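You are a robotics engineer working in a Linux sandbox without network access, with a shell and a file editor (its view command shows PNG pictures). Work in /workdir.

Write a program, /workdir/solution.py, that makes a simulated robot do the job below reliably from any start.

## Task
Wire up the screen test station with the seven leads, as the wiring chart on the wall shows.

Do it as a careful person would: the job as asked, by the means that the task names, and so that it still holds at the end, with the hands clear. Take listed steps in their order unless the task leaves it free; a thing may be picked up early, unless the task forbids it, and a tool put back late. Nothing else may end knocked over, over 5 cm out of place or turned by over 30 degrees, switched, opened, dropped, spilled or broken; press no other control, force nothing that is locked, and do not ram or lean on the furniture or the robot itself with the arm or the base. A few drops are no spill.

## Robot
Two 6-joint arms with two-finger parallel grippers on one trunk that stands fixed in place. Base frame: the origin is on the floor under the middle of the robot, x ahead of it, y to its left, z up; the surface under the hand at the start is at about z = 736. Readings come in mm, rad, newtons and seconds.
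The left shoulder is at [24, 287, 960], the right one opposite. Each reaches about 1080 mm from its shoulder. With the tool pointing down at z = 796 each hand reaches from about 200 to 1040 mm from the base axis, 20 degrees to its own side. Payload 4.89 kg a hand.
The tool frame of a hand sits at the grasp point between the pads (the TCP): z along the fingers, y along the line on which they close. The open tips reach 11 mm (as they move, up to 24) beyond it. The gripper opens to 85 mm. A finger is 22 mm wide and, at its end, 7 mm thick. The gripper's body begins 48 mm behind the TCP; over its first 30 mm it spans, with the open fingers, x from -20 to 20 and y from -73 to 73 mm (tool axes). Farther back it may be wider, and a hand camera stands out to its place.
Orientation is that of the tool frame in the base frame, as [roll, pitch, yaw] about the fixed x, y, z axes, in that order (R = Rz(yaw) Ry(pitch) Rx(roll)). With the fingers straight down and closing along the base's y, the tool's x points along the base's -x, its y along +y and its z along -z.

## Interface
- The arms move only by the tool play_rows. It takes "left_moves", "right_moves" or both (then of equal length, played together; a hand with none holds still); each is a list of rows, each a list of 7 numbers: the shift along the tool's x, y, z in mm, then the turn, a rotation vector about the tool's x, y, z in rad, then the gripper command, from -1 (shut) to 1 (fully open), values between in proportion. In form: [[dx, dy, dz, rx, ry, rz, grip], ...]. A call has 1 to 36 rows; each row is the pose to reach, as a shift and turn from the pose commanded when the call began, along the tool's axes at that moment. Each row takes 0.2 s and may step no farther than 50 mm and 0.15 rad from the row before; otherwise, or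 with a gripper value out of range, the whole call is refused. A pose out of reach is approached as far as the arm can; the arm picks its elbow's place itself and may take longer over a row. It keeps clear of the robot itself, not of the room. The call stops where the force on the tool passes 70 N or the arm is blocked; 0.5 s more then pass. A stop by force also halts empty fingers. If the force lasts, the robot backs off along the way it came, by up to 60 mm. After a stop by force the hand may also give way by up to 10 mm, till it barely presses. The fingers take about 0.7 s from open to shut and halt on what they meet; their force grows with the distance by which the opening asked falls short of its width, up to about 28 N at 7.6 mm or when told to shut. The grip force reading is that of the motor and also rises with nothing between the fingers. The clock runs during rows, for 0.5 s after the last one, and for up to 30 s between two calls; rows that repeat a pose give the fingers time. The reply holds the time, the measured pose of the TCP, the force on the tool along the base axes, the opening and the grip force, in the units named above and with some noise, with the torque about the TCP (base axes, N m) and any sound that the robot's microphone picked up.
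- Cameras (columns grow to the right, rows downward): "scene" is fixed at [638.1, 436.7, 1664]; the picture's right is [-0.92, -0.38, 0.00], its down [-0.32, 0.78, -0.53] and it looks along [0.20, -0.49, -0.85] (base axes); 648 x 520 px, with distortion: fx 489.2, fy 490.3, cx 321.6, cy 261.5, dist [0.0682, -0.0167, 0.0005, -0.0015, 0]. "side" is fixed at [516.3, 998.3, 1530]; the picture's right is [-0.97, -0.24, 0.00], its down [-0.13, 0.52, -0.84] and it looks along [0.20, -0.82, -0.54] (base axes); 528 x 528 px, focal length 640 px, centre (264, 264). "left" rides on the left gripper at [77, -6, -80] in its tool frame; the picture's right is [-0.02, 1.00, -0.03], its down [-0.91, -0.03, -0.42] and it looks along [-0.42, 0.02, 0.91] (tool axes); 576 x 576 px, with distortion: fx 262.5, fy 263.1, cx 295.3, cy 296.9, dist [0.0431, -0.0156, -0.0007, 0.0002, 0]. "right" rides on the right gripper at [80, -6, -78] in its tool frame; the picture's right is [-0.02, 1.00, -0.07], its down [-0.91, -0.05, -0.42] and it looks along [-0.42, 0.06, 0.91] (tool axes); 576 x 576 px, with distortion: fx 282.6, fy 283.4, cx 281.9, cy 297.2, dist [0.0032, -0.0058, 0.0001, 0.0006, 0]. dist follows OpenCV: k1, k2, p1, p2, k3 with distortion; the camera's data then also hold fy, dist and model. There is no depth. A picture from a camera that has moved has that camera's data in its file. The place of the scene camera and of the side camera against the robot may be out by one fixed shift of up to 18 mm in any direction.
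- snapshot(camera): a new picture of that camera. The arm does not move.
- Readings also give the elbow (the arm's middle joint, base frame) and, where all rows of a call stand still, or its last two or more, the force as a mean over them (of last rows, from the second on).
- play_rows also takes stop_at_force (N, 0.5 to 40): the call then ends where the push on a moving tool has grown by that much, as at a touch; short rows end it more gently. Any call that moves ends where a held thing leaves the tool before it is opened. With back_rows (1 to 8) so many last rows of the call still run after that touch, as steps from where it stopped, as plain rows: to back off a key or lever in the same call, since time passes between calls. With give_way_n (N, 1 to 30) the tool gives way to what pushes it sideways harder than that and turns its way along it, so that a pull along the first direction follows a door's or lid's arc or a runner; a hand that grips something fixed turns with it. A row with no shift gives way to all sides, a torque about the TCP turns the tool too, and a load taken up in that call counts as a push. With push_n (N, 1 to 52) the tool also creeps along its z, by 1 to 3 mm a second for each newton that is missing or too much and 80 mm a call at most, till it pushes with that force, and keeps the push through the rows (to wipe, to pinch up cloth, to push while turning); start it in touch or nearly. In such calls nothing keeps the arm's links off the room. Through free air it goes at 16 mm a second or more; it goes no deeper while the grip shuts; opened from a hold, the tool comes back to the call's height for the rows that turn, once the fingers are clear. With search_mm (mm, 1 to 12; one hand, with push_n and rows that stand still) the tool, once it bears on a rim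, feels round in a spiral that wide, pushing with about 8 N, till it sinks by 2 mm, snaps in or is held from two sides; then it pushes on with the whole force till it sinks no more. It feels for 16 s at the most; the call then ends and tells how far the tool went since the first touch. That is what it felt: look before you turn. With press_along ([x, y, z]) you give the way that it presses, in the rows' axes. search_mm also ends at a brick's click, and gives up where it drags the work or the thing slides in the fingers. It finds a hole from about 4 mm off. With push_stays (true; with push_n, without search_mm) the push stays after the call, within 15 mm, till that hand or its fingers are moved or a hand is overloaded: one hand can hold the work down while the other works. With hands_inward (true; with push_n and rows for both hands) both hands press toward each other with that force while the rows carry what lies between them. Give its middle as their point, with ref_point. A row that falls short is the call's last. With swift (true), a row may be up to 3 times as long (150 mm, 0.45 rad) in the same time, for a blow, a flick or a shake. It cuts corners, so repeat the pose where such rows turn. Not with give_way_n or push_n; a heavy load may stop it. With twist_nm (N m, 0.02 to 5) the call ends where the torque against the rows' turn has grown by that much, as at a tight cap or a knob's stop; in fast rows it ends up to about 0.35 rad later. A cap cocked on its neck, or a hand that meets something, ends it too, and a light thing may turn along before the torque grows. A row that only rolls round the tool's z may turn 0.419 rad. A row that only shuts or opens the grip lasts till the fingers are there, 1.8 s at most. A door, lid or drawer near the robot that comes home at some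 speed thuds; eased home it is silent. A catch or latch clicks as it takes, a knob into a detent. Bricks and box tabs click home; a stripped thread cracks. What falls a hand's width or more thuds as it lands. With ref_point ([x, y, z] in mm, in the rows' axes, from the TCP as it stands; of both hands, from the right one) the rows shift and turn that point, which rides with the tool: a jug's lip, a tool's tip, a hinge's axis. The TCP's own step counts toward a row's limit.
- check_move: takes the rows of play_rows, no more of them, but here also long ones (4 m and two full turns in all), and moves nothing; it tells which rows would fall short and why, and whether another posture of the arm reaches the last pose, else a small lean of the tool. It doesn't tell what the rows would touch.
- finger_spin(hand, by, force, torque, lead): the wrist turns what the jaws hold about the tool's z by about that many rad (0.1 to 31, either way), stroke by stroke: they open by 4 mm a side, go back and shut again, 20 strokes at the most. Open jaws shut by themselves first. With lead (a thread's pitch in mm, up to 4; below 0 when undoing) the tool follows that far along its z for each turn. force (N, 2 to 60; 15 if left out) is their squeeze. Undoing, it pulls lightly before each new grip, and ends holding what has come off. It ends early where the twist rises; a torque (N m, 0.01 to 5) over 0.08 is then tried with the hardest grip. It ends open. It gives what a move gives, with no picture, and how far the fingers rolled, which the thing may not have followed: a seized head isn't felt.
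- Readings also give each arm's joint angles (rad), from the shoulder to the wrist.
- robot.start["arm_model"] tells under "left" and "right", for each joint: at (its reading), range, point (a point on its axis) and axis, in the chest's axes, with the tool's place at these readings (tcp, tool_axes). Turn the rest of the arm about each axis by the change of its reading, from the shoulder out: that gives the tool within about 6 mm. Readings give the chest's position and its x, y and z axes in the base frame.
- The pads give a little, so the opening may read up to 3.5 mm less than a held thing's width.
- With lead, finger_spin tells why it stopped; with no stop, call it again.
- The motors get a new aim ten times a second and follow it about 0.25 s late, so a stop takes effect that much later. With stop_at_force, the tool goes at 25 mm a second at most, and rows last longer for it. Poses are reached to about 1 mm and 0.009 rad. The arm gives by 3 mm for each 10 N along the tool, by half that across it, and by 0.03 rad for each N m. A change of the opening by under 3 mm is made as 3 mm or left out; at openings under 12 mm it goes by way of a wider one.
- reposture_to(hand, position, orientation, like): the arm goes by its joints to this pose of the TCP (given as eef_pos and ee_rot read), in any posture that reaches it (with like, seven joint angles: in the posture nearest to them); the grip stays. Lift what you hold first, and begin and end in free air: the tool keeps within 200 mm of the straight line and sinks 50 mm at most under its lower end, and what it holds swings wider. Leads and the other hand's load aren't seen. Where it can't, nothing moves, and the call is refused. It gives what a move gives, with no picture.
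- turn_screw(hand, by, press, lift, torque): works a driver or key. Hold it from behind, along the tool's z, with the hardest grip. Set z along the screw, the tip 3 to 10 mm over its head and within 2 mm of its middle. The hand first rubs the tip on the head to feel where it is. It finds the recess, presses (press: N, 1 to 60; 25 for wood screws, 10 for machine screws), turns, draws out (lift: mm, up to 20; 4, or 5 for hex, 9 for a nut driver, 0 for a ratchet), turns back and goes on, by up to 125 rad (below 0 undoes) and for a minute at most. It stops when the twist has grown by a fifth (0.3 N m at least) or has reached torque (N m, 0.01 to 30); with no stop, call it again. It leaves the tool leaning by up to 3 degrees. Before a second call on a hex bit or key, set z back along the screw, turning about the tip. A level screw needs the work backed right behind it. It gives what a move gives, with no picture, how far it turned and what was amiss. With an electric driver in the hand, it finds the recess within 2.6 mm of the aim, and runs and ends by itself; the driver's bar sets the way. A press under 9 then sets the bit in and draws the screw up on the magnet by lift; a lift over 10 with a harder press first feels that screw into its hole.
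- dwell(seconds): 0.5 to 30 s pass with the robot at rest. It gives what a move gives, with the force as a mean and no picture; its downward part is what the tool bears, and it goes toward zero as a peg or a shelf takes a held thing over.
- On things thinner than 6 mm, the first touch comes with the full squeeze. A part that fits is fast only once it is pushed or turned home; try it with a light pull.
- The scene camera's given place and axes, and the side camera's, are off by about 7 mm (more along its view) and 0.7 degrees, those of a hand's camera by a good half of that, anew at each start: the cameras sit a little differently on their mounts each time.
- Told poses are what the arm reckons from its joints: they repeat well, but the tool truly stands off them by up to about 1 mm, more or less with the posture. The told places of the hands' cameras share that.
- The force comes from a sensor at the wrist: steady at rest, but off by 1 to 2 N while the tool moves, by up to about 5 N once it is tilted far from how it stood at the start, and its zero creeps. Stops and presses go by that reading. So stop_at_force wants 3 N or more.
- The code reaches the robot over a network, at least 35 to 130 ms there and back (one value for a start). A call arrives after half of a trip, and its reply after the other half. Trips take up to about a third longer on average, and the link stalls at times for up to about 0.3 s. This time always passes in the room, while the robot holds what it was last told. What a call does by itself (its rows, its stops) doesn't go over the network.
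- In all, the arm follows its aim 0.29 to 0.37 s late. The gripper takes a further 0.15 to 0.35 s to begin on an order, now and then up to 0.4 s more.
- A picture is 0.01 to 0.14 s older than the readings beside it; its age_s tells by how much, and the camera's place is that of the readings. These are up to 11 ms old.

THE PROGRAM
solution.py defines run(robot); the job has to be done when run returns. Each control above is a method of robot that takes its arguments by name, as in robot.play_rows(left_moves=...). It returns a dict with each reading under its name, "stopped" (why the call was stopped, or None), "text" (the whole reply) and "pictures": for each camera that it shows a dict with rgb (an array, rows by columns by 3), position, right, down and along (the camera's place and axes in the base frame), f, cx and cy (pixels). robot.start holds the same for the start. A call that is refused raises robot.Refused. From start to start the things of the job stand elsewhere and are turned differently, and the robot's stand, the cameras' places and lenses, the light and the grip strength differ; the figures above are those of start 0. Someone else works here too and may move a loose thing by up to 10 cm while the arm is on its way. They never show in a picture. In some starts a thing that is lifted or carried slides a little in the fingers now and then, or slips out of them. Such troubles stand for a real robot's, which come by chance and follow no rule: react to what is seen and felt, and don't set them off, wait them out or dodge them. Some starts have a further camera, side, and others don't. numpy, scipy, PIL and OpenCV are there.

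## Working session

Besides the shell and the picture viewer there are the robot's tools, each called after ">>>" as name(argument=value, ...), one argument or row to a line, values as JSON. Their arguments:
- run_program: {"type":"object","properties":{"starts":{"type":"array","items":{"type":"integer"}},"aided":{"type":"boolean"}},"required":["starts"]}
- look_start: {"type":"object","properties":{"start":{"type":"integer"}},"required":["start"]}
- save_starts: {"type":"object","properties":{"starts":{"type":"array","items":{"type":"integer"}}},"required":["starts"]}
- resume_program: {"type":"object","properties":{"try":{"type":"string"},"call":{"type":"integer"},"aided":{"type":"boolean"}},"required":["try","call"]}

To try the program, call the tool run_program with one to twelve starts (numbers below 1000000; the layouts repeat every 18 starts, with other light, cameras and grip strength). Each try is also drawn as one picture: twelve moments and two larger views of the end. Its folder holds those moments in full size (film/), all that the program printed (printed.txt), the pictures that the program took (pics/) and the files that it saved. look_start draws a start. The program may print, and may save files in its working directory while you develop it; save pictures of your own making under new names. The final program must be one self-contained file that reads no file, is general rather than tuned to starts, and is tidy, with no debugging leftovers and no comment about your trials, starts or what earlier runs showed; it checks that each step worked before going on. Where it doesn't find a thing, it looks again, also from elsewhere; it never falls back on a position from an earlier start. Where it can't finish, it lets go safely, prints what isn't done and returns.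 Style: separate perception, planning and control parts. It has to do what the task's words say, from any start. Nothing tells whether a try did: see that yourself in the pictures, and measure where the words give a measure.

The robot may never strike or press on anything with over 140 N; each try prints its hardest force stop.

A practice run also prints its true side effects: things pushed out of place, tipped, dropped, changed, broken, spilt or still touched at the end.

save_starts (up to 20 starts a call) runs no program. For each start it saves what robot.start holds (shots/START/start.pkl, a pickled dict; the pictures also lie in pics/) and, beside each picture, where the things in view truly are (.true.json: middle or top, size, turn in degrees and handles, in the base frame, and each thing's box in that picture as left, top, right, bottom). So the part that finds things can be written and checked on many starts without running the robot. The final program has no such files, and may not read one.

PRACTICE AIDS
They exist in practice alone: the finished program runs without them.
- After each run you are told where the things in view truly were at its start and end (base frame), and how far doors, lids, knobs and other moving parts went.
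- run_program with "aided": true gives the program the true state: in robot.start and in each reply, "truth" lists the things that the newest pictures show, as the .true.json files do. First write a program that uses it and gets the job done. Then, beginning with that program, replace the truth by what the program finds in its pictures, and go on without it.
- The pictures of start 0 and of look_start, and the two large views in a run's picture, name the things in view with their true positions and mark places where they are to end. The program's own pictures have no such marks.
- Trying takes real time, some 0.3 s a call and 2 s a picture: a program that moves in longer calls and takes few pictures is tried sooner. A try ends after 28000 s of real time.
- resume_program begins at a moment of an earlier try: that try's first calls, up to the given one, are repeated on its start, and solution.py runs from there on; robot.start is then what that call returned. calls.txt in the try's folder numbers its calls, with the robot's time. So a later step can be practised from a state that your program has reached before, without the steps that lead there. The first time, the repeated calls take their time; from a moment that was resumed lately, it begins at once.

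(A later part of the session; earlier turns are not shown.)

>>> run_program(
  starts=[0,1,2,4,6,7,8,9,10,11,12,13],
)

```text
start 0: the program ran to its end; ended at 1241 s after 835 calls; force stops 0; side effects: none; picture: runs/010_start0/film.png
truly, at the start (base frame, mm): blue video lead middle [684.0, 284.0, 739.0]; blue plug middle [809.0, 279.0, 742.0], turned -95.0 degrees; blue plug middle [801.0, 254.0, 742.0], turned -94.0 degrees; red power lead middle [625.0, 155.0, 739.0]; red plug middle [728.0, 182.0, 742.0], turned -81.0 degrees; red plug middle [755.0, 101.0, 742.0], turned -121.0 degrees; yellow touch lead middle [658.0, 74.0, 739.0]; yellow plug middle [786.0, 45.0, 741.0], turned -113.0 degrees; yellow plug middle [760.0, 18.0, 741.0], turned -107.0 degrees; blue video lead middle [636.0, 1.0, 739.0]; blue plug middle [776.0, -26.0, 742.0], turned -103.0 degrees; blue plug middle [718.0, -64.0, 742.0], turned -105.0 degrees; red power lead middle [577.0, -153.0, 739.0]; red plug middle [702.0, -127.0, 742.0], turned -81.0 degrees; red plug middle [694.0, -153.0, 742.0], turned -73.0 degrees; green meter lead middle [610.0, -232.0, 740.0]
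truly, at the end (base frame, mm): blue video lead middle [714.0, 130.0, 755.0]; blue plug middle [834.0, 212.0, 775.0], turned -93.0 degrees; blue plug middle [823.0, 52.0, 775.0], turned -94.0 degrees; red power lead middle [722.0, 143.0, 755.0]; red plug middle [837.0, 252.0, 775.0], turned -92.0 degrees; red plug middle [820.0, 13.0, 775.0], turned -95.0 degrees; yellow touch lead middle [708.0, 130.0, 753.0]; yellow plug middle [831.0, 172.0, 775.0], turned -93.0 degrees; yellow plug middle [825.0, 91.0, 775.0], turned -94.0 degrees; blue video lead middle [696.0, -163.0, 753.0]; blue plug middle [814.0, -66.0, 775.0], turned -94.0 degrees; blue plug middle [800.0, -266.0, 775.0], turned -95.0 degrees; red power lead middle [710.0, -159.0, 758.0]; red plug middle [817.0, -27.0, 775.0], turned -95.0 degrees; red plug middle [798.0, -307.0, 775.0], turned -95.0 degrees; green meter lead middle [719.0, -257.0, 761.0]
[396] ! no click yellow [ 4.  -0.4  0.5] 18 16.0
[502] ! no click green [ 5.1  0.3 -0.3] 16 16.0
[560] ! no click blue [4.5 0.2 0.4] 17 16.0
[712] ! no click red [ 3.1 -0.6 -0.3] 19 16.0
[835] ! steps 16
[835] All seven leads are plugged in as the chart shows.
real 1545 cpu 89

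start 1: the program ran to its end; ended at 1402 s after 949 calls; force stops 0; side effects: none; picture: runs/010_start1/film.png
truly, at the start (base frame, mm): blue video lead middle [659.0, 208.0, 752.0]; blue plug middle [763.0, 281.0, 755.0], turned -53.0 degrees; blue plug middle [781.0, 214.0, 755.0], turned -84.0 degrees; red power lead middle [640.0, 58.0, 753.0]; red plug middle [748.0, 127.0, 755.0], turned -66.0 degrees; red plug middle [759.0, 79.0, 755.0], turned -68.0 degrees; yellow touch lead middle [617.0, 37.0, 753.0]; yellow plug middle [733.0, 22.0, 755.0], turned -116.0 degrees; yellow plug middle [734.0, -21.0, 754.0], turned -106.0 degrees; blue video lead middle [626.0, -97.0, 752.0]; blue plug middle [746.0, -85.0, 755.0], turned -105.0 degrees; blue plug middle [745.0, -114.0, 755.0], turned -76.0 degrees; red power lead middle [605.0, -204.0, 752.0]; red plug middle [703.0, -172.0, 755.0], turned -107.0 degrees; red plug middle [744.0, -241.0, 755.0], turned -107.0 degrees; green meter lead middle [575.0, -287.0, 753.0]
truly, at the end (base frame, mm): blue video lead middle [724.0, 119.0, 766.0]; blue plug middle [847.0, 189.0, 787.0], turned -94.0 degrees; blue plug middle [833.0, 29.0, 787.0], turned -97.0 degrees; red power lead middle [734.0, 118.0, 770.0]; red plug middle [851.0, 229.0, 787.0], turned -94.0 degrees; red plug middle [830.0, -11.0, 787.0], turned -95.0 degrees; yellow touch lead middle [721.0, 126.0, 768.0]; yellow plug middle [843.0, 149.0, 787.0], turned -96.0 degrees; yellow plug middle [837.0, 67.0, 787.0], turned -95.0 degrees; blue video lead middle [704.0, -176.0, 767.0]; blue plug middle [823.0, -90.0, 787.0], turned -93.0 degrees; blue plug middle [806.0, -289.0, 787.0], turned -96.0 degrees; red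 power lead middle [715.0, -180.0, 769.0]; red plug middle [826.0, -51.0, 787.0], turned -93.0 degrees; red plug middle [802.0, -329.0, 787.0], turned -97.0 degrees; green meter lead middle [701.0, -283.0, 768.0]
[252] ! no click blue [ 5.2  0.  -0. ] 16 16.0
[404] ! no click green [ 4.  -0.1  0.2] 18 16.0
[448] ! missed ('green', 'meter') 12 0.0
[539] ! no click red [2.7 1.1 0.7] 19 16.0
[634] ! carry stopped row 3 (right hand): the force on the tool changed by as muc [3.7 0.6 0.1] 6.7
[638] ! caught [ 2.1 -3.2  0.4] [ 666.9 -139.2  798.4]
[685] ! no click blue [3.1 0.2 0.5] 17 16.0
[778] ! missed ('yellow', 'B') 11 0.7
[837] ! rough ('yellow', 'B') 4 12.5 15.2
[949] ! steps 19
[949] All seven leads are plugged in as the chart shows.
real 1686 cpu 98

start 2: the program ran to its end; ended at 1566 s after 947 calls; force stops 0; side effects: none; picture: runs/010_start2/film.png
truly, at the start (base frame, mm): blue video lead middle [580.0, 300.0, 751.0]; blue plug middle [675.0, 395.0, 754.0], turned -42.0 degrees; blue plug middle [676.0, 341.0, 754.0], turned -36.0 degrees; red power lead middle [700.0, 184.0, 754.0]; red plug middle [801.0, 250.0, 754.0], turned -93.0 degrees; red plug middle [824.0, 196.0, 754.0], turned -71.0 degrees; yellow touch lead middle [630.0, 181.0, 752.0]; yellow plug middle [725.0, 77.0, 754.0], turned -169.0 degrees; yellow plug middle [640.0, 72.0, 753.0], turned -144.0 degrees; blue video lead middle [609.0, -14.0, 752.0]; blue plug middle [730.0, 14.0, 754.0], turned -88.0 degrees; blue plug middle [731.0, -32.0, 754.0], turned -88.0 degrees; red power lead middle [543.0, -55.0, 754.0]; red plug middle [667.0, -76.0, 755.0], turned -123.0 degrees; red plug middle [642.0, -123.0, 754.0], turned -89.0 degrees; green meter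 lead middle [676.0, -152.0, 751.0]
truly, at the end (base frame, mm): blue video lead middle [711.0, 238.0, 768.0]; blue plug middle [814.0, 285.0, 786.0], turned -91.0 degrees; blue plug middle [812.0, 123.0, 786.0], turned -93.0 degrees; red power lead middle [708.0, 197.0, 768.0]; red plug middle [814.0, 325.0, 786.0], turned -89.0 degrees; red plug middle [813.0, 84.0, 786.0], turned -91.0 degrees; yellow touch lead middle [696.0, 204.0, 769.0]; yellow plug middle [813.0, 245.0, 786.0], turned -89.0 degrees; yellow plug middle [813.0, 162.0, 787.0], turned -92.0 degrees; blue video lead middle [699.0, -93.0, 767.0]; blue plug middle [812.0, 6.0, 786.0], turned -90.0 degrees; blue plug middle [810.0, -194.0, 786.0], turned -91.0 degrees; red power lead middle [720.0, -110.0, 767.0]; red plug middle [812.0, 45.0, 786.0], turned -89.0 degrees; red plug middle [810.0, -234.0, 786.0], turned -90.0 degrees; green meter lead middle [735.0, -186.0, 770.0]
[354] ! no click yellow [ 4.9  0.5 -0. ] 16 16.0
[874] ! no click yellow [ 3.5 -0.3 -0.2] 17 16.0
[947] ! steps 21
[947] All seven leads are plugged in as the chart shows.
real 1856 cpu 110

start 4: the program ran to its end; ended at 1823 s after 1161 calls; force stops 0; side effects: none; picture: runs/010_start4/film.png
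truly, at the start (base frame, mm): blue video lead middle [610.0, 254.0, 743.0]; blue plug middle [691.0, 274.0, 744.0], turned -138.0 degrees; blue plug middle [748.0, 249.0, 744.0], turned -87.0 degrees; red power lead middle [628.0, 218.0, 741.0]; red plug middle [743.0, 153.0, 745.0], turned -128.0 degrees; red plug middle [717.0, 151.0, 745.0], turned -115.0 degrees; yellow touch lead middle [557.0, 34.0, 743.0]; yellow plug middle [676.0, 61.0, 744.0], turned -84.0 degrees; yellow plug middle [674.0, 56.0, 753.0], turned -69.0 degrees; blue video lead middle [611.0, -5.0, 743.0]; blue plug middle [730.0, -41.0, 744.0], turned -113.0 degrees; blue plug middle [709.0, -82.0, 744.0], turned -116.0 degrees; red power lead middle [606.0, -219.0, 741.0]; red plug middle [677.0, -140.0, 745.0], turned -16.0 degrees; red plug middle [740.0, -195.0, 745.0], turned -64.0 degrees; green meter lead middle [519.0, -246.0, 741.0]
truly, at the end (base frame, mm): blue video lead middle [655.0, 119.0, 755.0]; blue plug middle [761.0, 227.0, 776.0], turned -84.0 degrees; blue plug middle [770.0, 66.0, 777.0], turned -86.0 degrees; red power lead middle [660.0, 146.0, 758.0]; red plug middle [759.0, 268.0, 777.0], turned -85.0 degrees; red plug middle [772.0, 28.0, 777.0], turned -88.0 degrees; yellow touch lead middle [660.0, 110.0, 762.0]; yellow plug middle [768.0, 105.0, 777.0], turned -87.0 degrees; yellow plug middle [763.0, 187.0, 777.0], turned -84.0 degrees; blue video lead middle [671.0, -156.0, 756.0]; blue plug middle [776.0, -52.0, 777.0], turned -84.0 degrees; blue plug middle [786.0, -251.0, 777.0], turned -87.0 degrees; red power lead middle [684.0, -153.0, 759.0]; red plug middle [774.0, -12.0, 777.0], turned -87.0 degrees; red plug middle [789.0, -291.0, 777.0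], turned -88.0 degrees; green meter lead middle [679.0, -249.0, 758.0]
[184] ! no click blue [ 3.5 -0.2 -0. ] 16 16.0
[347] ! carry stopped row 3 (left hand): the force on the tool changed by as much [2.9 1.6 0.8] 3.5
[349] ! carry stopped row 5 (left hand): the force on the tool changed by as much [4.9 0.9 1.4] 3.2
[393] ! no click red [ 3.6 -1.  -0.6] 17 16.0
[532] ! missed ('yellow', 'A') 0 24.1
[560] ! missed ('yellow', 'A') 5 0.0
[587] ! missed ('yellow', 'A') 1 20.0
[801] ! missed ('blue', 'B') 3 26.1
[828] ! missed ('blue', 'B') 0 26.1
[928] ! no click blue [4.3 0.2 0.1] 18 16.0
[1031] ! no click red [ 5.4 -0.1  0.1] 17 16.0
[1130] ! no click yellow [ 3.6 -0.7  0.4] 17 16.0
[1161] ! steps 24
[1161] All seven leads are plugged in as the chart shows.
real 2317 cpu 150

start 6: the program ran to its end; ended at 1773 s after 1176 calls; force stops 0; side effects: none; picture: runs/010_start6/film.png
truly, at the start (base frame, mm): blue video lead middle [572.0, 199.0, 747.0]; blue plug middle [718.0, 221.0, 749.0], turned -86.0 degrees; blue plug middle [662.0, 149.0, 749.0], turned -86.0 degrees; red power lead middle [655.0, 149.0, 746.0]; red plug middle [777.0, 170.0, 749.0], turned -91.0 degrees; red plug middle [777.0, 124.0, 749.0], turned -91.0 degrees; yellow touch lead middle [569.0, -6.0, 746.0]; yellow plug middle [663.0, 58.0, 748.0], turned -75.0 degrees; yellow plug middle [707.0, -6.0, 748.0], turned -86.0 degrees; blue video lead middle [644.0, -105.0, 746.0]; blue plug middle [749.0, -34.0, 749.0], turned -70.0 degrees; blue plug middle [774.0, -145.0, 749.0], turned -111.0 degrees; red power lead middle [582.0, -147.0, 747.0]; red plug middle [675.0, -84.0, 749.0], turned -84.0 degrees; red plug middle [727.0, -177.0, 749.0], turned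 -90.0 degrees; green meter lead middle [636.0, -233.0, 746.0]
truly, at the end (base frame, mm): blue video lead middle [695.0, 150.0, 761.0]; blue plug middle [813.0, 230.0, 781.0], turned -91.0 degrees; blue plug middle [809.0, 69.0, 782.0], turned -93.0 degrees; red power lead middle [729.0, 164.0, 778.0]; red plug middle [814.0, 271.0, 781.0], turned -93.0 degrees; red plug middle [808.0, 30.0, 781.0], turned -93.0 degrees; yellow touch lead middle [691.0, 154.0, 764.0]; yellow plug middle [812.0, 190.0, 781.0], turned -91.0 degrees; yellow plug middle [810.0, 107.0, 782.0], turned -91.0 degrees; blue video lead middle [696.0, -151.0, 761.0]; blue plug middle [806.0, -49.0, 781.0], turned -89.0 degrees; blue plug middle [800.0, -250.0, 781.0], turned -91.0 degrees; red power lead middle [706.0, -149.0, 763.0]; red plug middle [807.0, -9.0, 781.0], turned -92.0 degrees; red plug middle [800.0, -289.0, 782.0], turned -93.0 degrees; green meter lead middle [698.0, -231.0, 761.0]
[159] ! no click red [ 3.8 -0.1 -0.5] 18 16.0
[245] ! carry stopped row 4 (left hand): the force on the tool changed by as much [ 3.3 -1.4 -0.4] 6.9
[249] ! caught [ 4.3 -2.  -0.5] [648.1 212.5 818. ]
[385] ! no click yellow [ 4.5  0.2 -0.1] 17 16.0
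[514] ! no click blue [ 4.6 -0.5 -0.3] 16 16.0
[622] ! no click green [ 4.7 -0.4 -0.4] 18 16.0
[703] ! no plug ('red', 'B')
[725] ! no plug ('red', 'B')
[747] ! no plug ('red', 'B')
[769] ! no plug ('red', 'B')
[791] ! no plug ('red', 'B')
[813] ! no plug ('red', 'B')
[840] ! missed ('yellow', 'B') 0 22.8
[865] ! missed ('yellow', 'B') 11 15.2
[1075] ! missed ('red', 'B') 5 0.0
[1103] ! missed ('red', 'B') 2 0.0
[1131] ! rough ('red', 'B') 2 10.0 11.3
[1148] ! no click red [ 4.3 -0.3 -0.5] 17 16.0
[1176] ! steps 29
[1176] All seven leads are plugged in as the chart shows.
real 2223 cpu 133

start 7: the program ran to its end; ended at 1674 s after 1094 calls; force stops 0; side effects: none; picture: runs/010_start7/film.png
truly, at the start (base frame, mm): blue video lead middle [617.0, 290.0, 745.0]; blue plug middle [716.0, 247.0, 747.0], turned -95.0 degrees; blue plug middle [745.0, 309.0, 747.0], turned -103.0 degrees; red power lead middle [651.0, 107.0, 745.0]; red plug middle [757.0, 175.0, 748.0], turned -63.0 degrees; red plug middle [778.0, 112.0, 748.0], turned -84.0 degrees; yellow touch lead middle [607.0, 45.0, 747.0]; yellow plug middle [732.0, 82.0, 747.0], turned -84.0 degrees; yellow plug middle [724.0, 38.0, 747.0], turned -80.0 degrees; blue video lead middle [587.0, -21.0, 745.0]; blue plug middle [705.0, -17.0, 747.0], turned -97.0 degrees; blue plug middle [711.0, -62.0, 747.0], turned -104.0 degrees; red power lead middle [632.0, -173.0, 744.0]; red plug middle [746.0, -125.0, 748.0], turned -60.0 degrees; red plug middle [751.0, -167.0, 748.0], turned -94.0 degrees; green meter lead middle [638.0, -241.0, 744.0]
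truly, at the end (base frame, mm): blue video lead middle [714.0, 164.0, 765.0]; blue plug middle [812.0, 90.0, 781.0], turned -91.0 degrees; blue plug middle [815.0, 249.0, 781.0], turned -90.0 degrees; red power lead middle [714.0, 161.0, 760.0]; red plug middle [816.0, 291.0, 781.0], turned -90.0 degrees; red plug middle [811.0, 50.0, 781.0], turned -90.0 degrees; yellow touch lead middle [738.0, 99.0, 764.0]; yellow plug middle [814.0, 208.0, 781.0], turned -90.0 degrees; yellow plug middle [813.0, 130.0, 781.0], turned -90.0 degrees; blue video lead middle [714.0, -90.0, 762.0]; blue plug middle [809.0, -30.0, 781.0], turned -94.0 degrees; blue plug middle [805.0, -230.0, 781.0], turned -92.0 degrees; red power lead middle [729.0, -133.0, 769.0]; red plug middle [810.0, 10.0, 781.0], turned -92.0 degrees; red plug middle [804.0, -271.0, 781.0], turned -92.0 degrees; green meter lead middle [705.0, -226.0, 759.0]
[301] ! no click green [ 4.4 -0.2 -0.2] 18 16.0
[344] ! rough ('green', 'meter') 9 17.7 3.7
[421] ! no click green [ 4.  -0.1  0.9] 18 16.0
[469] ! slid red lead B in the pattern generator [-2.3  1.8  0.5]
[543] ! slid red lead B in the driver B [-1.2  2.2  0.3]
[633] ! no click blue [ 3.8 -0.1  0.5] 16 16.0
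[669] ! parting stopped [ -0.7   4.6 -19.1] [  0.   20.  -19.6]
[669] ! missed ('blue', 'B') 0 0.0
[696] ! missed ('blue', 'B') 5 14.9
[724] ! missed ('blue', 'B') 6 0.0
[752] ! missed ('blue', 'B') 7 0.0
[795] ! no click blue [ 4.8 -0.2 -0.4] 16 16.0
[823] ! doubts 0 [('blue lead B in the pattern generator', inf)]
[864] ! doubts 0 [('blue lead B in the pattern generator', inf)]
[922] ! doubts 0 [('blue lead B in the pattern generator', inf)]
[979] ! doubts 0 [('blue lead B in the pattern generator', inf)]
[1020] ! no click yellow [ 5.  -0.4  0.6] 17 16.0
[1094] ! steps 23
[1094] All seven leads are plugged in as the chart shows.
real 2149 cpu 123

start 8: the program ran to its end; ended at 1584 s after 1044 calls; force stops 0; side effects: none; picture: runs/010_start8/film.png
truly, at the start (base frame, mm): blue video lead middle [675.0, 291.0, 746.0]; blue plug middle [792.0, 365.0, 748.0], turned -43.0 degrees; blue plug middle [746.0, 353.0, 748.0], turned -37.0 degrees; red power lead middle [615.0, 230.0, 746.0]; red plug middle [734.0, 205.0, 749.0], turned -112.0 degrees; red plug middle [729.0, 181.0, 749.0], turned -105.0 degrees; yellow touch lead middle [610.0, 152.0, 745.0]; yellow plug middle [739.0, 117.0, 748.0], turned -100.0 degrees; yellow plug middle [699.0, 85.0, 748.0], turned -110.0 degrees; blue video lead middle [640.0, 10.0, 746.0]; blue plug middle [761.0, 32.0, 748.0], turned -89.0 degrees; blue plug middle [764.0, -14.0, 748.0], turned -86.0 degrees; red power lead middle [566.0, -30.0, 745.0]; red plug middle [689.0, -10.0, 749.0], turned -93.0 degrees; red plug middle [688.0, -59.0, 749.0], turned -92.0 degrees; green meter lead middle [502.0, -178.0, 745.0]
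truly, at the end (base frame, mm): blue video lead middle [722.0, 155.0, 776.0]; blue plug middle [811.0, 116.0, 781.0], turned -89.0 degrees; blue plug middle [812.0, 277.0, 781.0], turned -89.0 degrees; red power lead middle [706.0, 198.0, 762.0]; red plug middle [812.0, 317.0, 781.0], turned -88.0 degrees; red plug middle [811.0, 77.0, 781.0], turned -91.0 degrees; yellow touch lead middle [697.0, 198.0, 759.0]; yellow plug middle [811.0, 238.0, 781.0], turned -92.0 degrees; yellow plug middle [810.0, 154.0, 781.0], turned -86.0 degrees; blue video lead middle [699.0, -103.0, 760.0]; blue plug middle [811.0, -2.0, 781.0], turned -90.0 degrees; blue plug middle [810.0, -202.0, 781.0], turned -90.0 degrees; red power lead middle [712.0, -101.0, 765.0]; red plug middle [811.0, 37.0, 781.0], turned -89.0 degrees; red plug middle [810.0, -242.0, 781.0], turned -92.0 degrees; green meter lead middle [704.0, -196.0, 760.0]
[113] ! no click yellow [ 5.5  1.1 -0.6] 16 16.0
[306] ! no click blue [ 3.6 -0.1 -0.2] 16 16.0
[405] ! no click red [ 3.6 -1.  -0.3] 18 16.0
[440] ! no plug ('red', 'A')
[462] ! no plug ('red', 'A')
[484] ! no plug ('red', 'A')
[506] ! no plug ('red', 'A')
[528] ! no plug ('red', 'A')
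[550] ! no plug ('red', 'A')
[575] ! missed ('blue', 'A') 5 12.4
[600] ! missed ('blue', 'A') 5 12.8
[672] ! no click blue [ 3.6  0.3 -0.6] 16 16.0
[797] ! no click red [ 3.9  0.2 -0.3] 16 16.0
[900] ! no click yellow [ 5.5 -0.1 -2.2] 16 16.0
[985] ! parting stopped [  1.2  10.4 -12.2] [  0.   20.  -12.6]
[985] ! missed ('red', 'A') 0 0.0
[1017] ! slid red lead A in the pattern generator [-3.1 -2.   0.7]
[1044] ! steps 25
[1044] All seven leads are plugged in as the chart shows.
real 1825 cpu 109

start 9: the program ran to its end; ended at 1807 s after 1162 calls; force stops 0; side effects: none; picture: runs/010_start9/film.png
truly, at the start (base frame, mm): blue video lead middle [567.0, 195.0, 747.0]; blue plug middle [678.0, 252.0, 749.0], turned -79.0 degrees; blue plug middle [690.0, 207.0, 750.0], turned -72.0 degrees; red power lead middle [583.0, 173.0, 748.0]; red plug middle [707.0, 162.0, 750.0], turned -106.0 degrees; red plug middle [694.0, 118.0, 750.0], turned -107.0 degrees; yellow touch lead middle [645.0, 92.0, 746.0]; yellow plug middle [765.0, 51.0, 749.0], turned -127.0 degrees; yellow plug middle [737.0, 15.0, 749.0], turned -127.0 degrees; blue video lead middle [635.0, -60.0, 746.0]; blue plug middle [759.0, -60.0, 749.0], turned -101.0 degrees; blue plug middle [751.0, -105.0, 749.0], turned -101.0 degrees; red power lead middle [540.0, -143.0, 746.0]; red plug middle [658.0, -103.0, 750.0], turned -82.0 degrees; red plug middle [665.0, -149.0, 750.0], turned -82.0 degrees; green meter lead middle [632.0, -195.0, 746.0]
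truly, at the end (base frame, mm): blue video lead middle [704.0, 150.0, 761.0]; blue plug middle [823.0, 209.0, 782.0], turned -97.0 degrees; blue plug middle [808.0, 48.0, 782.0], turned -96.0 degrees; red power lead middle [709.0, 143.0, 765.0]; red plug middle [827.0, 248.0, 783.0], turned -93.0 degrees; red plug middle [802.0, 10.0, 781.0], turned -97.0 degrees; yellow touch lead middle [705.0, 145.0, 759.0]; yellow plug middle [820.0, 169.0, 782.0], turned -96.0 degrees; yellow plug middle [812.0, 87.0, 782.0], turned -95.0 degrees; blue video lead middle [678.0, -170.0, 761.0]; blue plug middle [798.0, -69.0, 782.0], turned -95.0 degrees; blue plug middle [779.0, -269.0, 782.0], turned -95.0 degrees; red power lead middle [684.0, -161.0, 764.0]; red plug middle [801.0, -31.0, 782.0], turned -93.0 degrees; red plug middle [769.0, -300.0, 780.0], turned -116.0 degrees; green meter lead middle [686.0, -232.0, 767.0]
 pattern generator', 4.5)]
[353] ! doubts 1 [('red lead A in the pattern generator', 4.2)]
[353] ! STEP press red lead A in the pattern generator 4.165371698619847 left
[365] ! no click red [ 5.5  0.5 -0.4] 22 50.0
[381] ! doubts 0 [('red lead A in the pattern generator', 4.4)]
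[393] ! doubts 1 [('red lead A in the pattern generator', 3.8)]
[393] ! STEP press red lead A in the pattern generator 3.817380347566611 left
[406] ! no click red [ 5.6  1.1 -1. ] 29 50.0
[422] ! doubts 0 [('red lead A in the pattern generator', 4.6)]
[464] ! no click red [ 6.3 -1.  -0.3] 17 16.0
[494] ! doubts 0 [('red lead A in the pattern generator', 4.6)]
[594] ! doubts 0 [('red lead A in the pattern generator', 4.3)]
[633] ! no click red [3.6 1.  0.5] 17 16.0
[656] ! no click red [ 4.2 -0.4  5.7] 54 50.0
[672] ! doubts 0 [('red lead A in the pattern generator', 4.6), ('red lead B in the driver B', 3.0)]
[684] ! doubts 1 [('red lead B in the driver B', 3.1)]
[684] ! STEP press red lead B in the driver B 3.092985330798002 right
[694] ! no click red [ 5.8 -0.2 -0.1] 15 50.0
[710] ! doubts 0 [('red lead B in the driver B', 4.6)]
[722] ! doubts 1 [('red lead B in the driver B', 4.9)]
[722] ! STEP press red lead B in the driver B 4.8872932593571825 right
[741] ! doubts 0 [('red lead A in the pattern generator', 4.5), ('red lead B in the driver B', 5.4)]
[753] ! doubts 1 [('red lead B in the driver B', 5.5)]
[753] ! STEP press red lead B in the driver B 5.517271145418715 right
[772] ! doubts 0 [('red lead A in the pattern generator', 4.6), ('red lead B in the driver B', 5.9)]
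[784] ! doubts 1 [('red lead B in the driver B', 6.2)]
[784] ! STEP press red lead B in the driver B 6.233317366066674 right
[803] ! doubts 0 [('red lead A in the pattern generator', 4.4)]
[844] ! no click red [ 4.8  0.4 -0.3] 18 16.0
[874] ! doubts 0 [('red lead A in the pattern generator', 4.5)]
[915] ! no click green [3.3 0.4 0.7] 17 16.0
[947] ! doubts 0 [('red lead A in the pattern generator', 4.5)]
[1007] ! doubts 0 [('red lead A in the pattern generator', 4.4)]
[1063] ! doubts 0 [('red lead A in the pattern generator', 4.4), ('red lead B in the driver B', 6.5)]
[1075] ! doubts 1 [('red lead B in the driver B', 7.0)]
[1075] ! STEP press red lead B in the driver B 7.014468149599944 right
[1094] ! doubts 0 [('red lead A in the pattern generator', 4.5)]
[1150] ! doubts 0 [('red lead A in the pattern generator', 4.8)]
[1162] ! steps 21
[1162] All seven leads are plugged in as the chart shows.
real 2176 cpu 124

start 10: the program ran to its end; ended at 2227 s after 1449 calls; force stops 0; side effects: none; picture: runs/010_start10/film.png
truly, at the start (base frame, mm): blue video lead middle [618.0, 418.0, 758.0]; blue plug middle [737.0, 439.0, 755.0], turned -121.0 degrees; blue plug middle [700.0, 333.0, 755.0], turned -130.0 degrees; red power lead middle [548.0, 239.0, 753.0]; red plug middle [649.0, 229.0, 755.0], turned -103.0 degrees; red plug middle [672.0, 274.0, 755.0], turned -89.0 degrees; yellow touch lead middle [571.0, 117.0, 752.0]; yellow plug middle [673.0, 148.0, 754.0], turned -81.0 degrees; yellow plug middle [702.0, 141.0, 754.0], turned -71.0 degrees; blue video lead middle [575.0, 32.0, 752.0]; blue plug middle [714.0, 54.0, 755.0], turned -85.0 degrees; blue plug middle [664.0, 33.0, 755.0], turned -55.0 degrees; red power lead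 middle [614.0, -84.0, 754.0]; red plug middle [741.0, -44.0, 755.0], turned -74.0 degrees; red plug middle [723.0, -85.0, 755.0], turned -85.0 degrees; green meter lead middle [610.0, -149.0, 753.0]
truly, at the end (base frame, mm): blue video lead middle [714.0, 181.0, 788.0]; blue plug middle [763.0, 320.0, 787.0], turned -85.0 degrees; blue plug middle [773.0, 159.0, 788.0], turned -88.0 degrees; red power lead middle [685.0, 236.0, 773.0]; red plug middle [776.0, 120.0, 788.0], turned -87.0 degrees; red plug middle [761.0, 360.0, 787.0], turned -86.0 degrees; yellow touch lead middle [649.0, 233.0, 767.0]; yellow plug middle [766.0, 280.0, 787.0], turned -86.0 degrees; yellow plug middle [771.0, 197.0, 787.0], turned -87.0 degrees; blue video lead middle [682.0, -53.0, 767.0]; blue plug middle [780.0, 42.0, 787.0], turned -85.0 degrees; blue plug middle [791.0, -158.0, 787.0], turned -89.0 degrees; red power lead middle [700.0, -61.0, 764.0]; red plug middle [778.0, 80.0, 787.0], turned -85.0 degrees; red plug middle [794.0, -198.0, 787.0], turned -88.0 degrees; green meter lead middle [737.0, -150.0, 776.0]
[235] ! no click blue [ 4.4  0.  -0.5] 18 16.0
[338] ! no click red [ 3.3 -0.2  0.8] 16 16.0
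[357] ! doubts 0 [('red lead A in the pattern generator', 6.3)]
[369] ! doubts 1 [('red lead A in the pattern generator', 5.0)]
[369] ! STEP press red lead A in the pattern generator 4.955634595690251 left
[388] ! doubts 0 [('red lead A in the pattern generator', 6.4)]
[400] ! doubts 1 [('red lead A in the pattern generator', 5.1)]
[400] ! STEP press red lead A in the pattern generator 5.069298609795053 left
[481] ! slid red lead B in the pattern generator [ 2.9 -0.2 -0.7]
[497] ! no click red [ 0.9 -0.   0.6] 19 16.0
[575] ! doubts 0 [('red lead A in the pattern generator', 4.4)]
[587] ! doubts 1 [('red lead A in the pattern generator', 4.5)]
[587] ! STEP press red lead A in the pattern generator 4.524327661457271 left
[715] ! missed ('green', 'meter') 10 0.0
[743] ! missed ('green', 'meter') 7 0.0
[870] ! slid green lead meter in the light meter [-3.1  0.8  0.8]
[884] ! no click green [ 4.4 -0.2  0.3] 17 16.0
[929] ! missed ('green', 'meter') 8 0.0
[931] ! caught [-4.7 -1.9 -1.2] [ 745.8 -208.8  782.3]
[962] ! missed ('green', 'meter') 11 0.0
[990] ! missed ('green', 'meter') 12 0.0
[992] ! caught [-1.5  0.6  0.3] [ 740.9 -160.   811.3]
[1022] ! missed ('green', 'meter') 13 0.0
[1050] ! missed ('green', 'meter') 14 0.0
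[1078] ! missed ('green', 'meter') 12 0.0
[1080] ! caught [-5.9 -1.5  1.1] [ 743.5 -165.8  782.2]
[1111] ! missed ('green', 'meter') 13 0.0
[1139] ! missed ('green', 'meter') 14 0.0
[1167] ! missed ('green', 'meter') 11 0.0
[1169] ! caught [-7.1 -4.   0.5] [ 746.6 -157.3  781.2]
[1201] ! missed ('green', 'meter') 14 0.0
[1229] ! missed ('green', 'meter') 11 0.0
[1231] ! caught [-5.5  0.8  0.2] [ 745.7 -154.6  782.1]
[1261] ! missed ('green', 'meter') 10 14.8
[1263] ! caught [-6.   0.3  1.3] [ 744.1 -156.   791.4]
[1295] ! missed ('green', 'meter') 12 0.0
[1323] ! rough ('green', 'meter') 13 16.5 2.9
[1449] All seven leads are plugged in as the chart shows.
real 2765 cpu 148

start 11: the program ran to its end; ended at 2371 s after 1551 calls; force stops 0; side effects: none; picture: runs/010_start11/film.png
truly, at the start (base frame, mm): blue video lead middle [632.0, 283.0, 741.0]; blue plug middle [731.0, 365.0, 741.0], turned -81.0 degrees; blue plug middle [746.0, 303.0, 741.0], turned -38.0 degrees; red power lead middle [681.0, 219.0, 740.0]; red plug middle [779.0, 136.0, 741.0], turned -142.0 degrees; red plug middle [745.0, 122.0, 741.0], turned -127.0 degrees; yellow touch lead middle [587.0, 104.0, 738.0]; yellow plug middle [721.0, 98.0, 740.0], turned -97.0 degrees; yellow plug middle [671.0, 26.0, 740.0], turned -147.0 degrees; blue video lead middle [606.0, -85.0, 740.0]; blue plug middle [725.0, -3.0, 741.0], turned -67.0 degrees; blue plug middle [685.0, -59.0, 742.0], turned -28.0 degrees; red power lead middle [649.0, -134.0, 738.0]; red plug middle [747.0, -162.0, 742.0], turned -111.0 degrees; red plug middle [781.0, -135.0, 741.0], turned -104.0 degrees; green meter lead middle [568.0, -289.0, 742.0]
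truly, at the end (base frame, mm): blue video lead middle [662.0, 191.0, 760.0]; blue plug middle [826.0, 241.0, 773.0], turned -93.0 degrees; blue plug middle [548.0, 161.0, 742.0], turned 23.0 degrees; red power lead middle [722.0, 183.0, 757.0]; red plug middle [826.0, 280.0, 773.0], turned -91.0 degrees; red plug middle [815.0, 40.0, 772.0], turned -91.0 degrees; yellow touch lead middle [703.0, 149.0, 754.0]; yellow plug middle [823.0, 201.0, 772.0], turned -90.0 degrees; yellow plug middle [821.0, 117.0, 773.0], turned -93.0 degrees; blue video lead middle [700.0, -140.0, 750.0]; blue plug middle [815.0, -38.0, 772.0], turned -88.0 degrees; blue plug middle [808.0, -238.0, 772.0], turned -93.0 degrees; red power lead middle [738.0, -136.0, 759.0]; red plug middle [807.0, -277.0, 773.0], turned -95.0 degrees; red plug middle [815.0, 1.0, 774.0], turned -92.0 degrees; green meter lead middle [707.0, -225.0, 754.0]
[112] ! no click red [ 3.6 -1.  -0. ] 17 16.0
[135] ! no click red [ 2.  -0.7  5.6] 54 50.0
[177] ! no click red [ 3.5 -0.3  0.5] 17 16.0
[200] ! no click red [4.8 1.  6.3] 51 50.0
[232] ! slid yellow lead A in the driver A [-2.5 -0.6  0.6]
[247] ! no click yellow [1.5 0.8 0.3] 21 16.0
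[384] ! missed ('blue', 'A') 8 0.0
[445] ! doubts 0 [('yellow lead A in the driver A', 2.3)]
[469] ! rough ('blue', 'A') 4 8.2 19.1
[498] ! rough ('blue', 'A') 0 0.0 21.2
[527] ! rough ('blue', 'A') 0 0.0 21.2
[573] ! no click blue [ 1.6 -0.1 -0.3] 20 16.0
[597] ! no click blue [1.3 0.5 5.2] 53 50.0
[684] ! no click red [4.3 0.3 0.6] 17 16.0
[699] ! no click red [ 6.7 -1.3  2.4] 30 50.0
[715] ! doubts 0 [('red lead B in the pattern generator', 5.0)]
[727] ! doubts 1 [('red lead B in the pattern generator', 4.7)]
[727] ! STEP press red lead B in the pattern generator 4.658922373960834 left
[746] ! doubts 0 [('red lead B in the pattern generator', 5.4)]
[758] ! doubts 1 [('red lead B in the pattern generator', 5.8)]
[758] ! STEP press red lead B in the pattern generator 5.778210523549161 left
[777] ! doubts 0 [('red lead B in the pattern generator', inf)]
[789] ! doubts 1 [('red lead B in the pattern generator', inf)]
[867] ! no click green [ 4.6 -0.3 -0.5] 16 16.0
[908] ! missed ('red', 'B') 6 0.0
[950] ! no click red [ 3.5  0.7 -0.3] 17 16.0
[1005] ! no click red [ 4. -0.  0.] 18 16.0
[1030] ! no click red [ 3.8 -1.5  6.3] 54 50.0
[1093] ! doubts 0 [('yellow lead A in the driver A', 2.4)]
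[1151] ! doubts 0 [('red lead A in the pattern generator', 2.4)]
[1173] ! rough ('blue', 'A') 0 0.7 21.2
[1262] ! missed ('blue', 'A') 8 0.0
[1290] ! missed ('blue', 'A') 7 1.2
[1306] ! doubts 0 [('yellow lead A in the driver A', 2.4)]
[1318] ! doubts 1 [('yellow lead A in the driver A', 2.3)]
[1318] ! STEP press yellow lead A in the driver A 2.3250202779294775 left
[1326] ! no click yellow [ 4.2  0.5 -1.7] 10 50.0
[1352] ! missed ('blue', 'A') 9 0.0
[1380] ! missed ('blue', 'A') 6 0.0
[1496] ! missed ('blue', 'A') 0 26.1
[1523] ! missed ('blue', 'A') 1 26.1
[1539] ! doubts 0 [('red lead A in the pattern generator', 2.3)]
[1551] Not done: blue lead A in the pattern generator
real 2888 cpu 176

start 12: the program ran to its end; ended at 2403 s after 1472 calls; force stops 0; side effects: none; picture: runs/010_start12/film.png
truly, at the start (base frame, mm): blue video lead middle [664.0, 298.0, 747.0]; blue plug middle [793.0, 287.0, 749.0], turned -102.0 degrees; blue plug middle [766.0, 269.0, 749.0], turned -125.0 degrees; red power lead middle [575.0, 132.0, 747.0]; red plug middle [701.0, 165.0, 749.0], turned -92.0 degrees; red plug middle [684.0, 141.0, 750.0], turned -65.0 degrees; yellow touch lead middle [624.0, 86.0, 746.0]; yellow plug middle [744.0, 118.0, 748.0], turned -85.0 degrees; yellow plug middle [748.0, 72.0, 748.0], turned -85.0 degrees; blue video lead middle [543.0, 15.0, 746.0]; blue plug middle [660.0, 19.0, 749.0], turned -126.0 degrees; blue plug middle [660.0, -16.0, 749.0], turned -78.0 degrees; red power lead middle [574.0, -158.0, 746.0]; red plug middle [689.0, -119.0, 749.0], turned -108.0 degrees; red plug middle [694.0, -179.0, 749.0], turned -67.0 degrees; green meter lead middle [612.0, -251.0, 748.0]
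truly, at the end (base frame, mm): blue video lead middle [699.0, 172.0, 767.0]; blue plug middle [805.0, 251.0, 781.0], turned 86.0 degrees; blue plug middle [793.0, 89.0, 780.0], turned 85.0 degrees; red power lead middle [698.0, 200.0, 768.0]; red plug middle [806.0, 290.0, 781.0], turned 81.0 degrees; red plug middle [791.0, 51.0, 780.0], turned -96.0 degrees; yellow touch lead middle [681.0, 183.0, 760.0]; yellow plug middle [802.0, 212.0, 780.0], turned -92.0 degrees; yellow plug middle [796.0, 128.0, 781.0], turned -98.0 degrees; blue video lead middle [673.0, -123.0, 762.0]; blue plug middle [786.0, -26.0, 781.0], turned -93.0 degrees; blue plug middle [772.0, -227.0, 780.0], turned -94.0 degrees; red power lead middle [684.0, -128.0, 761.0]; red plug middle [789.0, 12.0, 781.0], turned -94.0 degrees; red plug middle [770.0, -266.0, 781.0], turned -95.0 degrees; green meter lead middle [685.0, -179.0, 763.0]
[158] ! no click yellow [4.  0.  0.1] 21 16.0
[229] ! missed ('blue', 'A') 4 25.3
[254] ! missed ('blue', 'A') 4 25.3
[282] ! missed ('blue', 'A') 6 0.0
[307] ! missed ('blue', 'A') 4 26.0
[366] ! carry stopped row 8 (left hand): the force on the tool changed by as much [ 5.  -1.2 -1.3] 3.3
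[370] ! caught [ 5.5 -2.8 -1. ] [614.7 245.5 813. ]
[416] ! no click red [ 4.7 -0.1 -0.4] 16 16.0
[458] ! missed ('red', 'A') 5 14.7
[485] ! missed ('red', 'A') 2 17.6
[513] ! carry stopped row 6 (left hand): the force on the tool changed by as much [ 4.  -2.4 -1.4] 3.3
[517] ! caught [ 2.8 -1.6 -0.8] [618.7 244.4 821.9]
[548] ! carry stopped row 4 (left hand): the force on the tool changed by as much [ 4.4 -1.2 -1.4] 2.4
[580] ! carry stopped row 4 (left hand): the force on the tool changed by as much [ 3.4 -1.3 -1. ] 2.4
[673] ! no click green [ 4.7  0.1 -0.3] 17 16.0
[854] ! no click yellow [ 3.6 -0.  -0.4] 18 16.0
[939] ! carry stopped row 7 (right hand): the force on the tool changed by as muc [ 2.4 -5.9 -0.4] 11.2
[943] ! carry stopped row 2 (right hand): the force on the tool changed by as muc [ 1.4 -4.2  0.1] 11.2
[1018] ! rough ('red', 'B') 12 13.4 2.4
[1020] ! carry stopped row 2 (left hand): the force on the tool changed by as much [ 3.4 -3.3 -1.5] 2.9
[1050] ! rough ('red', 'B') 4 7.1 11.2
[1125] ! carry stopped row 12 (left hand): the force on the tool changed by as muc [ 3.5 -3.2 -2. ] 2.4
[1250] ! slid red lead A in the driver A [-2.5  0.4  1. ]
[1262] ! no click red [ 4.3 -0.8  0.4] 16 16.0
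[1287] ! no click red [ 2.6 -0.1  5.5] 54 50.0
[1315] ! missed ('blue', 'A') 9 0.0
[1343] ! rough ('blue', 'A') 5 7.5 6.8
[1389] ! no click blue [3.9 0.  0.6] 17 16.0
[1472] All seven leads are plugged in as the chart shows.
real 3014 cpu 175

start 13: the program ran to its end; ended at 1446 s after 906 calls; force stops 0; side effects: none; picture: runs/010_start13/film.png
truly, at the start (base frame, mm): blue video lead middle [636.0, 187.0, 743.0]; blue plug middle [725.0, 255.0, 746.0], turned -88.0 degrees; blue plug middle [760.0, 229.0, 746.0], turned -59.0 degrees; red power lead middle [624.0, 69.0, 744.0]; red plug middle [742.0, 108.0, 746.0], turned -81.0 degrees; red plug middle [747.0, 64.0, 746.0], turned -83.0 degrees; yellow touch lead middle [596.0, 42.0, 744.0]; yellow plug middle [721.0, 22.0, 746.0], turned -110.0 degrees; yellow plug middle [698.0, -28.0, 745.0], turned -109.0 degrees; blue video lead middle [637.0, -69.0, 743.0]; blue plug middle [754.0, -140.0, 746.0], turned -131.0 degrees; blue plug middle [715.0, -132.0, 746.0], turned -104.0 degrees; red power lead middle [582.0, -148.0, 743.0]; red plug middle [704.0, -170.0, 746.0], turned -111.0 degrees; red plug middle [688.0, -213.0, 746.0], turned -111.0 degrees; green meter lead middle [497.0, -321.0, 745.0]
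truly, at the end (base frame, mm): blue video lead middle [710.0, 129.0, 762.0]; blue plug middle [815.0, 177.0, 778.0], turned -99.0 degrees; blue plug middle [797.0, 15.0, 778.0], turned -97.0 degrees; red power lead middle [701.0, 104.0, 757.0]; red plug middle [819.0, 216.0, 778.0], turned -94.0 degrees; red plug middle [793.0, -23.0, 778.0], turned -98.0 degrees; yellow touch lead middle [708.0, 124.0, 764.0]; yellow plug middle [811.0, 137.0, 778.0], turned 85.0 degrees; yellow plug middle [801.0, 54.0, 778.0], turned -97.0 degrees; blue video lead middle [675.0, -164.0, 758.0]; blue plug middle [784.0, -100.0, 778.0], turned -97.0 degrees; blue plug middle [761.0, -300.0, 778.0], turned -98.0 degrees; red power lead middle [678.0, -183.0, 761.0]; red plug middle [788.0, -62.0, 778.0], turned -96.0 degrees; red plug middle [757.0, -339.0, 778.0], turned -98.0 degrees; green meter lead middle [679.0, -263.0, 763.0]
[112] ! no click red [ 3.7 -0.9  0.2] 17 16.0
[169] ! no click red [ 4.7  0.1 -0.4] 17 16.0
[272] ! no click blue [ 3.9 -0.2 -0.1] 17 16.0
[480] ! no click green [ 4.  -0.2  0.8] 19 16.0
[637] ! no click red [ 2.8  0.8 -0.1] 19 16.0
[786] ! no click yellow [ 5.4 -0.5 -0.3] 18 16.0
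[845] ! no click yellow [ 5.1 -0.1  0.1] 18 16.0
[863] ! doubts 0 [('yellow lead B in the driver B', 4.4)]
[875] ! doubts 1 [('yellow lead B in the driver B', 4.0)]
[875] ! STEP press yellow lead B in the driver B 4.000176501826292 right
[906] ! steps 17
[906] All seven leads are plugged in as the chart shows.
real 1814 cpu 85
```

```bash
cd /workdir && ls runs/010_start9 runs/010_start9/film | head -40; cat w/r.py; cat w/pd.py; cat w/rec.py
```

```text
runs/010_start9:
calls.txt
debug.txt
film
film.png
log.pkl
pics
printed.txt
solution.py

runs/010_start9/film:
00_0s.png
01_53s.png
02_102s.png
03_167s.png
04_267s.png
05_425s.png
06_651s.png
07_806s.png
08_996s.png
09_1228s.png
10_1515s.png
11_1807s.png
import sys,re; sys.path.insert(0,'/workdir/w')
from v import *
import sol
from sol import *
array=np.array
class Run:
    def __init__(s,d):
        if not d.startswith('runs'): a,b=d.split('/'); d=f'/workdir/runs/{int(a):03d}_start{b}'
        s.d=d; s.L=loadlog(d,False); s.lines=[(int(m[1]),m[2]) for l in open(d+'/debug.txt') if (m:=re.match(r'\[(\d+) \d+s\] (.*)',l))]
        ex=[t for n,t in s.lines if t.startswith('EXACT')]
        if ex:
            M,P=eval(ex[0][6:]); s.M={h:array(m) for h,m in M.items()}; P={h:{n:Panel(n,array(m),y,k) for n,(m,y,k) in p.items()} for h,p in P.items()}
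        else:
            s.M={};P={}
            for h,t in zip(HANDS,[t for n,t in s.lines if t.startswith('calib')]):
                m=re.search(r'\[([^\]]*)\] ([\d.]+) (\[.*)',t); s.M[h]=array(m[1].split(),float)
                P[h]={n:Panel(n,c,y,float(m[2])) for n,(c,y) in zip(PANELS_OF[h],eval(m[3]))}
        s.st=Station(P)
        for n,t in s.lines:
            if t.startswith('table') and 'None' not in t: s.st.table[t.split()[1]]=float(t.split()[2])
        s.snaps=[i for i,(n,kw,r) in enumerate(s.L) if n=='snapshot']
    def view(s,i): return mkview(s.L,i,s.M)
    def before(s,i,n): return [k for k in s.snaps if k<=i][-n:]
    def at(s,i):
        f=[t for n,t in s.lines if n<=i and t.startswith('FILLED')]
        if f:
            for k,c in zip(s.st.sockets,f[-1].split()[1]): k.filled=c=='1'
        return s.st
    def find(s,pre): return [(n,t) for n,t in s.lines if t.startswith(pre)]
    def mosaic(s,i,cell=2.,n=6,v=(470,-530),u=(50,-520)):
        st=s.st; P=lattice(st.origin+12*UP,st.axes[:,0],np.arange(u[0],u[1],-cell),st.axes[:,1],np.arange(v[0],v[1],-cell))
        best=np.full(P.shape[:2],1e9); out=np.zeros(P.shape)
        for k in s.before(i,n):
            w=s.view(k); c=np.linalg.norm((P-w.position-[70,0,0])[...,:2],axis=-1)+1000*(w.sample(w.clear,P)<.99)+(w.position[2]-st.origin[2])*2
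            m=c<best; out[m]=w.sample(cv2.GaussianBlur(w.rgb,(0,0),cell*.3),P)[m]; best[m]=c[m]
        return out*190
if __name__=='__main__':
    R=Run(sys.argv[2])
    if sys.argv[1]=='m':
        S=[n for n,t in R.lines if t.startswith(('STEP','! STEP'))]+[R.find('survey')[-1][0]]
        if len(sys.argv)>3: S=[n for n in S if int(sys.argv[3])<=n<=int(sys.argv[4])]
        cols=5 if len(S)>20 else 4 if len(S)>9 else 3 if len(S)>4 else 2
        grid([R.mosaic(n,cols*.53) for n in S],cols,'/workdir/w/o.png',S)
    if sys.argv[1]=='p':
        S=[k for k in R.snaps if int(sys.argv[3])<=k<=int(sys.argv[4])]
        grid([pic(R.L,k)['rgb'][::-1,::-1] for k in S],min(3,len(S)),'/workdir/w/o.png',S)
    if sys.argv[1]=='i':
        S=[int(a) for a in sys.argv[3:]]
        grid([pic(R.L,k)['rgb'][::-1,::-1] for k in S],min(3,len(S)),'/workdir/w/o.png',S)
from r import *
R=Run(sys.argv[1]); a,b=map(int,sys.argv[2:4]); st=R.st
T={n:t for n,t in R.lines if 'push' in t or 'rest' in t}
for i in range(a,b+1):
    n,kw,r=R.L[i]
    if n!='play_rows': continue
    h='left' if 'left_moves' in kw else 'right'
    A=Rotation.from_euler('xyz',r[h+'_ee_rot']).as_matrix()@np.diag([-1,1,-1])
    e=Rotation.from_matrix(st.axes.T@A).as_euler('ZYX',degrees=True)
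    print(i,st.local(np.array(r[h+'_eef_pos'])),e,'F',st.axes.T@r[h+'_contact_force'],'T',(1000*st.axes.T@r[h+'_wrist_torque']).astype(int),r[h+'_grip_width'],r[h+'_gripper_force'],T.get(i,'')[7:26], r['stopped'] and 'STOP' or '', 'heard' in r['text'] and r['text'].split('heard')[1][:12] or '')


class _Rec:
    def __init__(s, robot):
        s._r = robot; s.start = robot.start; s.Refused = robot.Refused; s.n = 0
        s.f = open('log.pkl', 'wb'); s._save('start', {}, robot.start); s.t = 0.
    def _save(s, name, kw, r):
        import pickle
        r = dict(r); r['pictures'] = {c: dict(p, rgb=cv2.imencode('.png', np.asarray(p['rgb']), [cv2.IMWRITE_PNG_COMPRESSION, 1])[1]) for c, p in r.get('pictures', {}).items() if name != 'start'}
        pickle.dump((name, kw, r), s.f); s.f.flush()
    def __getattr__(s, name):
        def call(**kw):
            r = getattr(s._r, name)(**kw); s.n += 1; s._save(name, kw, r); s.t = r.get('time', s.t); return r
        return call
_run = run
def run(robot):
    import builtins, time
    t0 = time.time()
    rec = _Rec(robot); out = open('debug.txt', 'w')
    def pr(*a):
        builtins.print(f'[{rec.n} {rec.t:.0f}s]', *a, file=out, flush=True)
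        if str(a[0]).startswith(('!', 'Not done', 'All ')): builtins.print(f'[{rec.n}]', *a)
    globals()['print'] = pr
    np.set_printoptions(precision=1, suppress=True, linewidth=200, legacy='1.25')
    _run(rec)
    builtins.print('real', round(time.time() - t0), 'cpu', round(time.process_time()))
```

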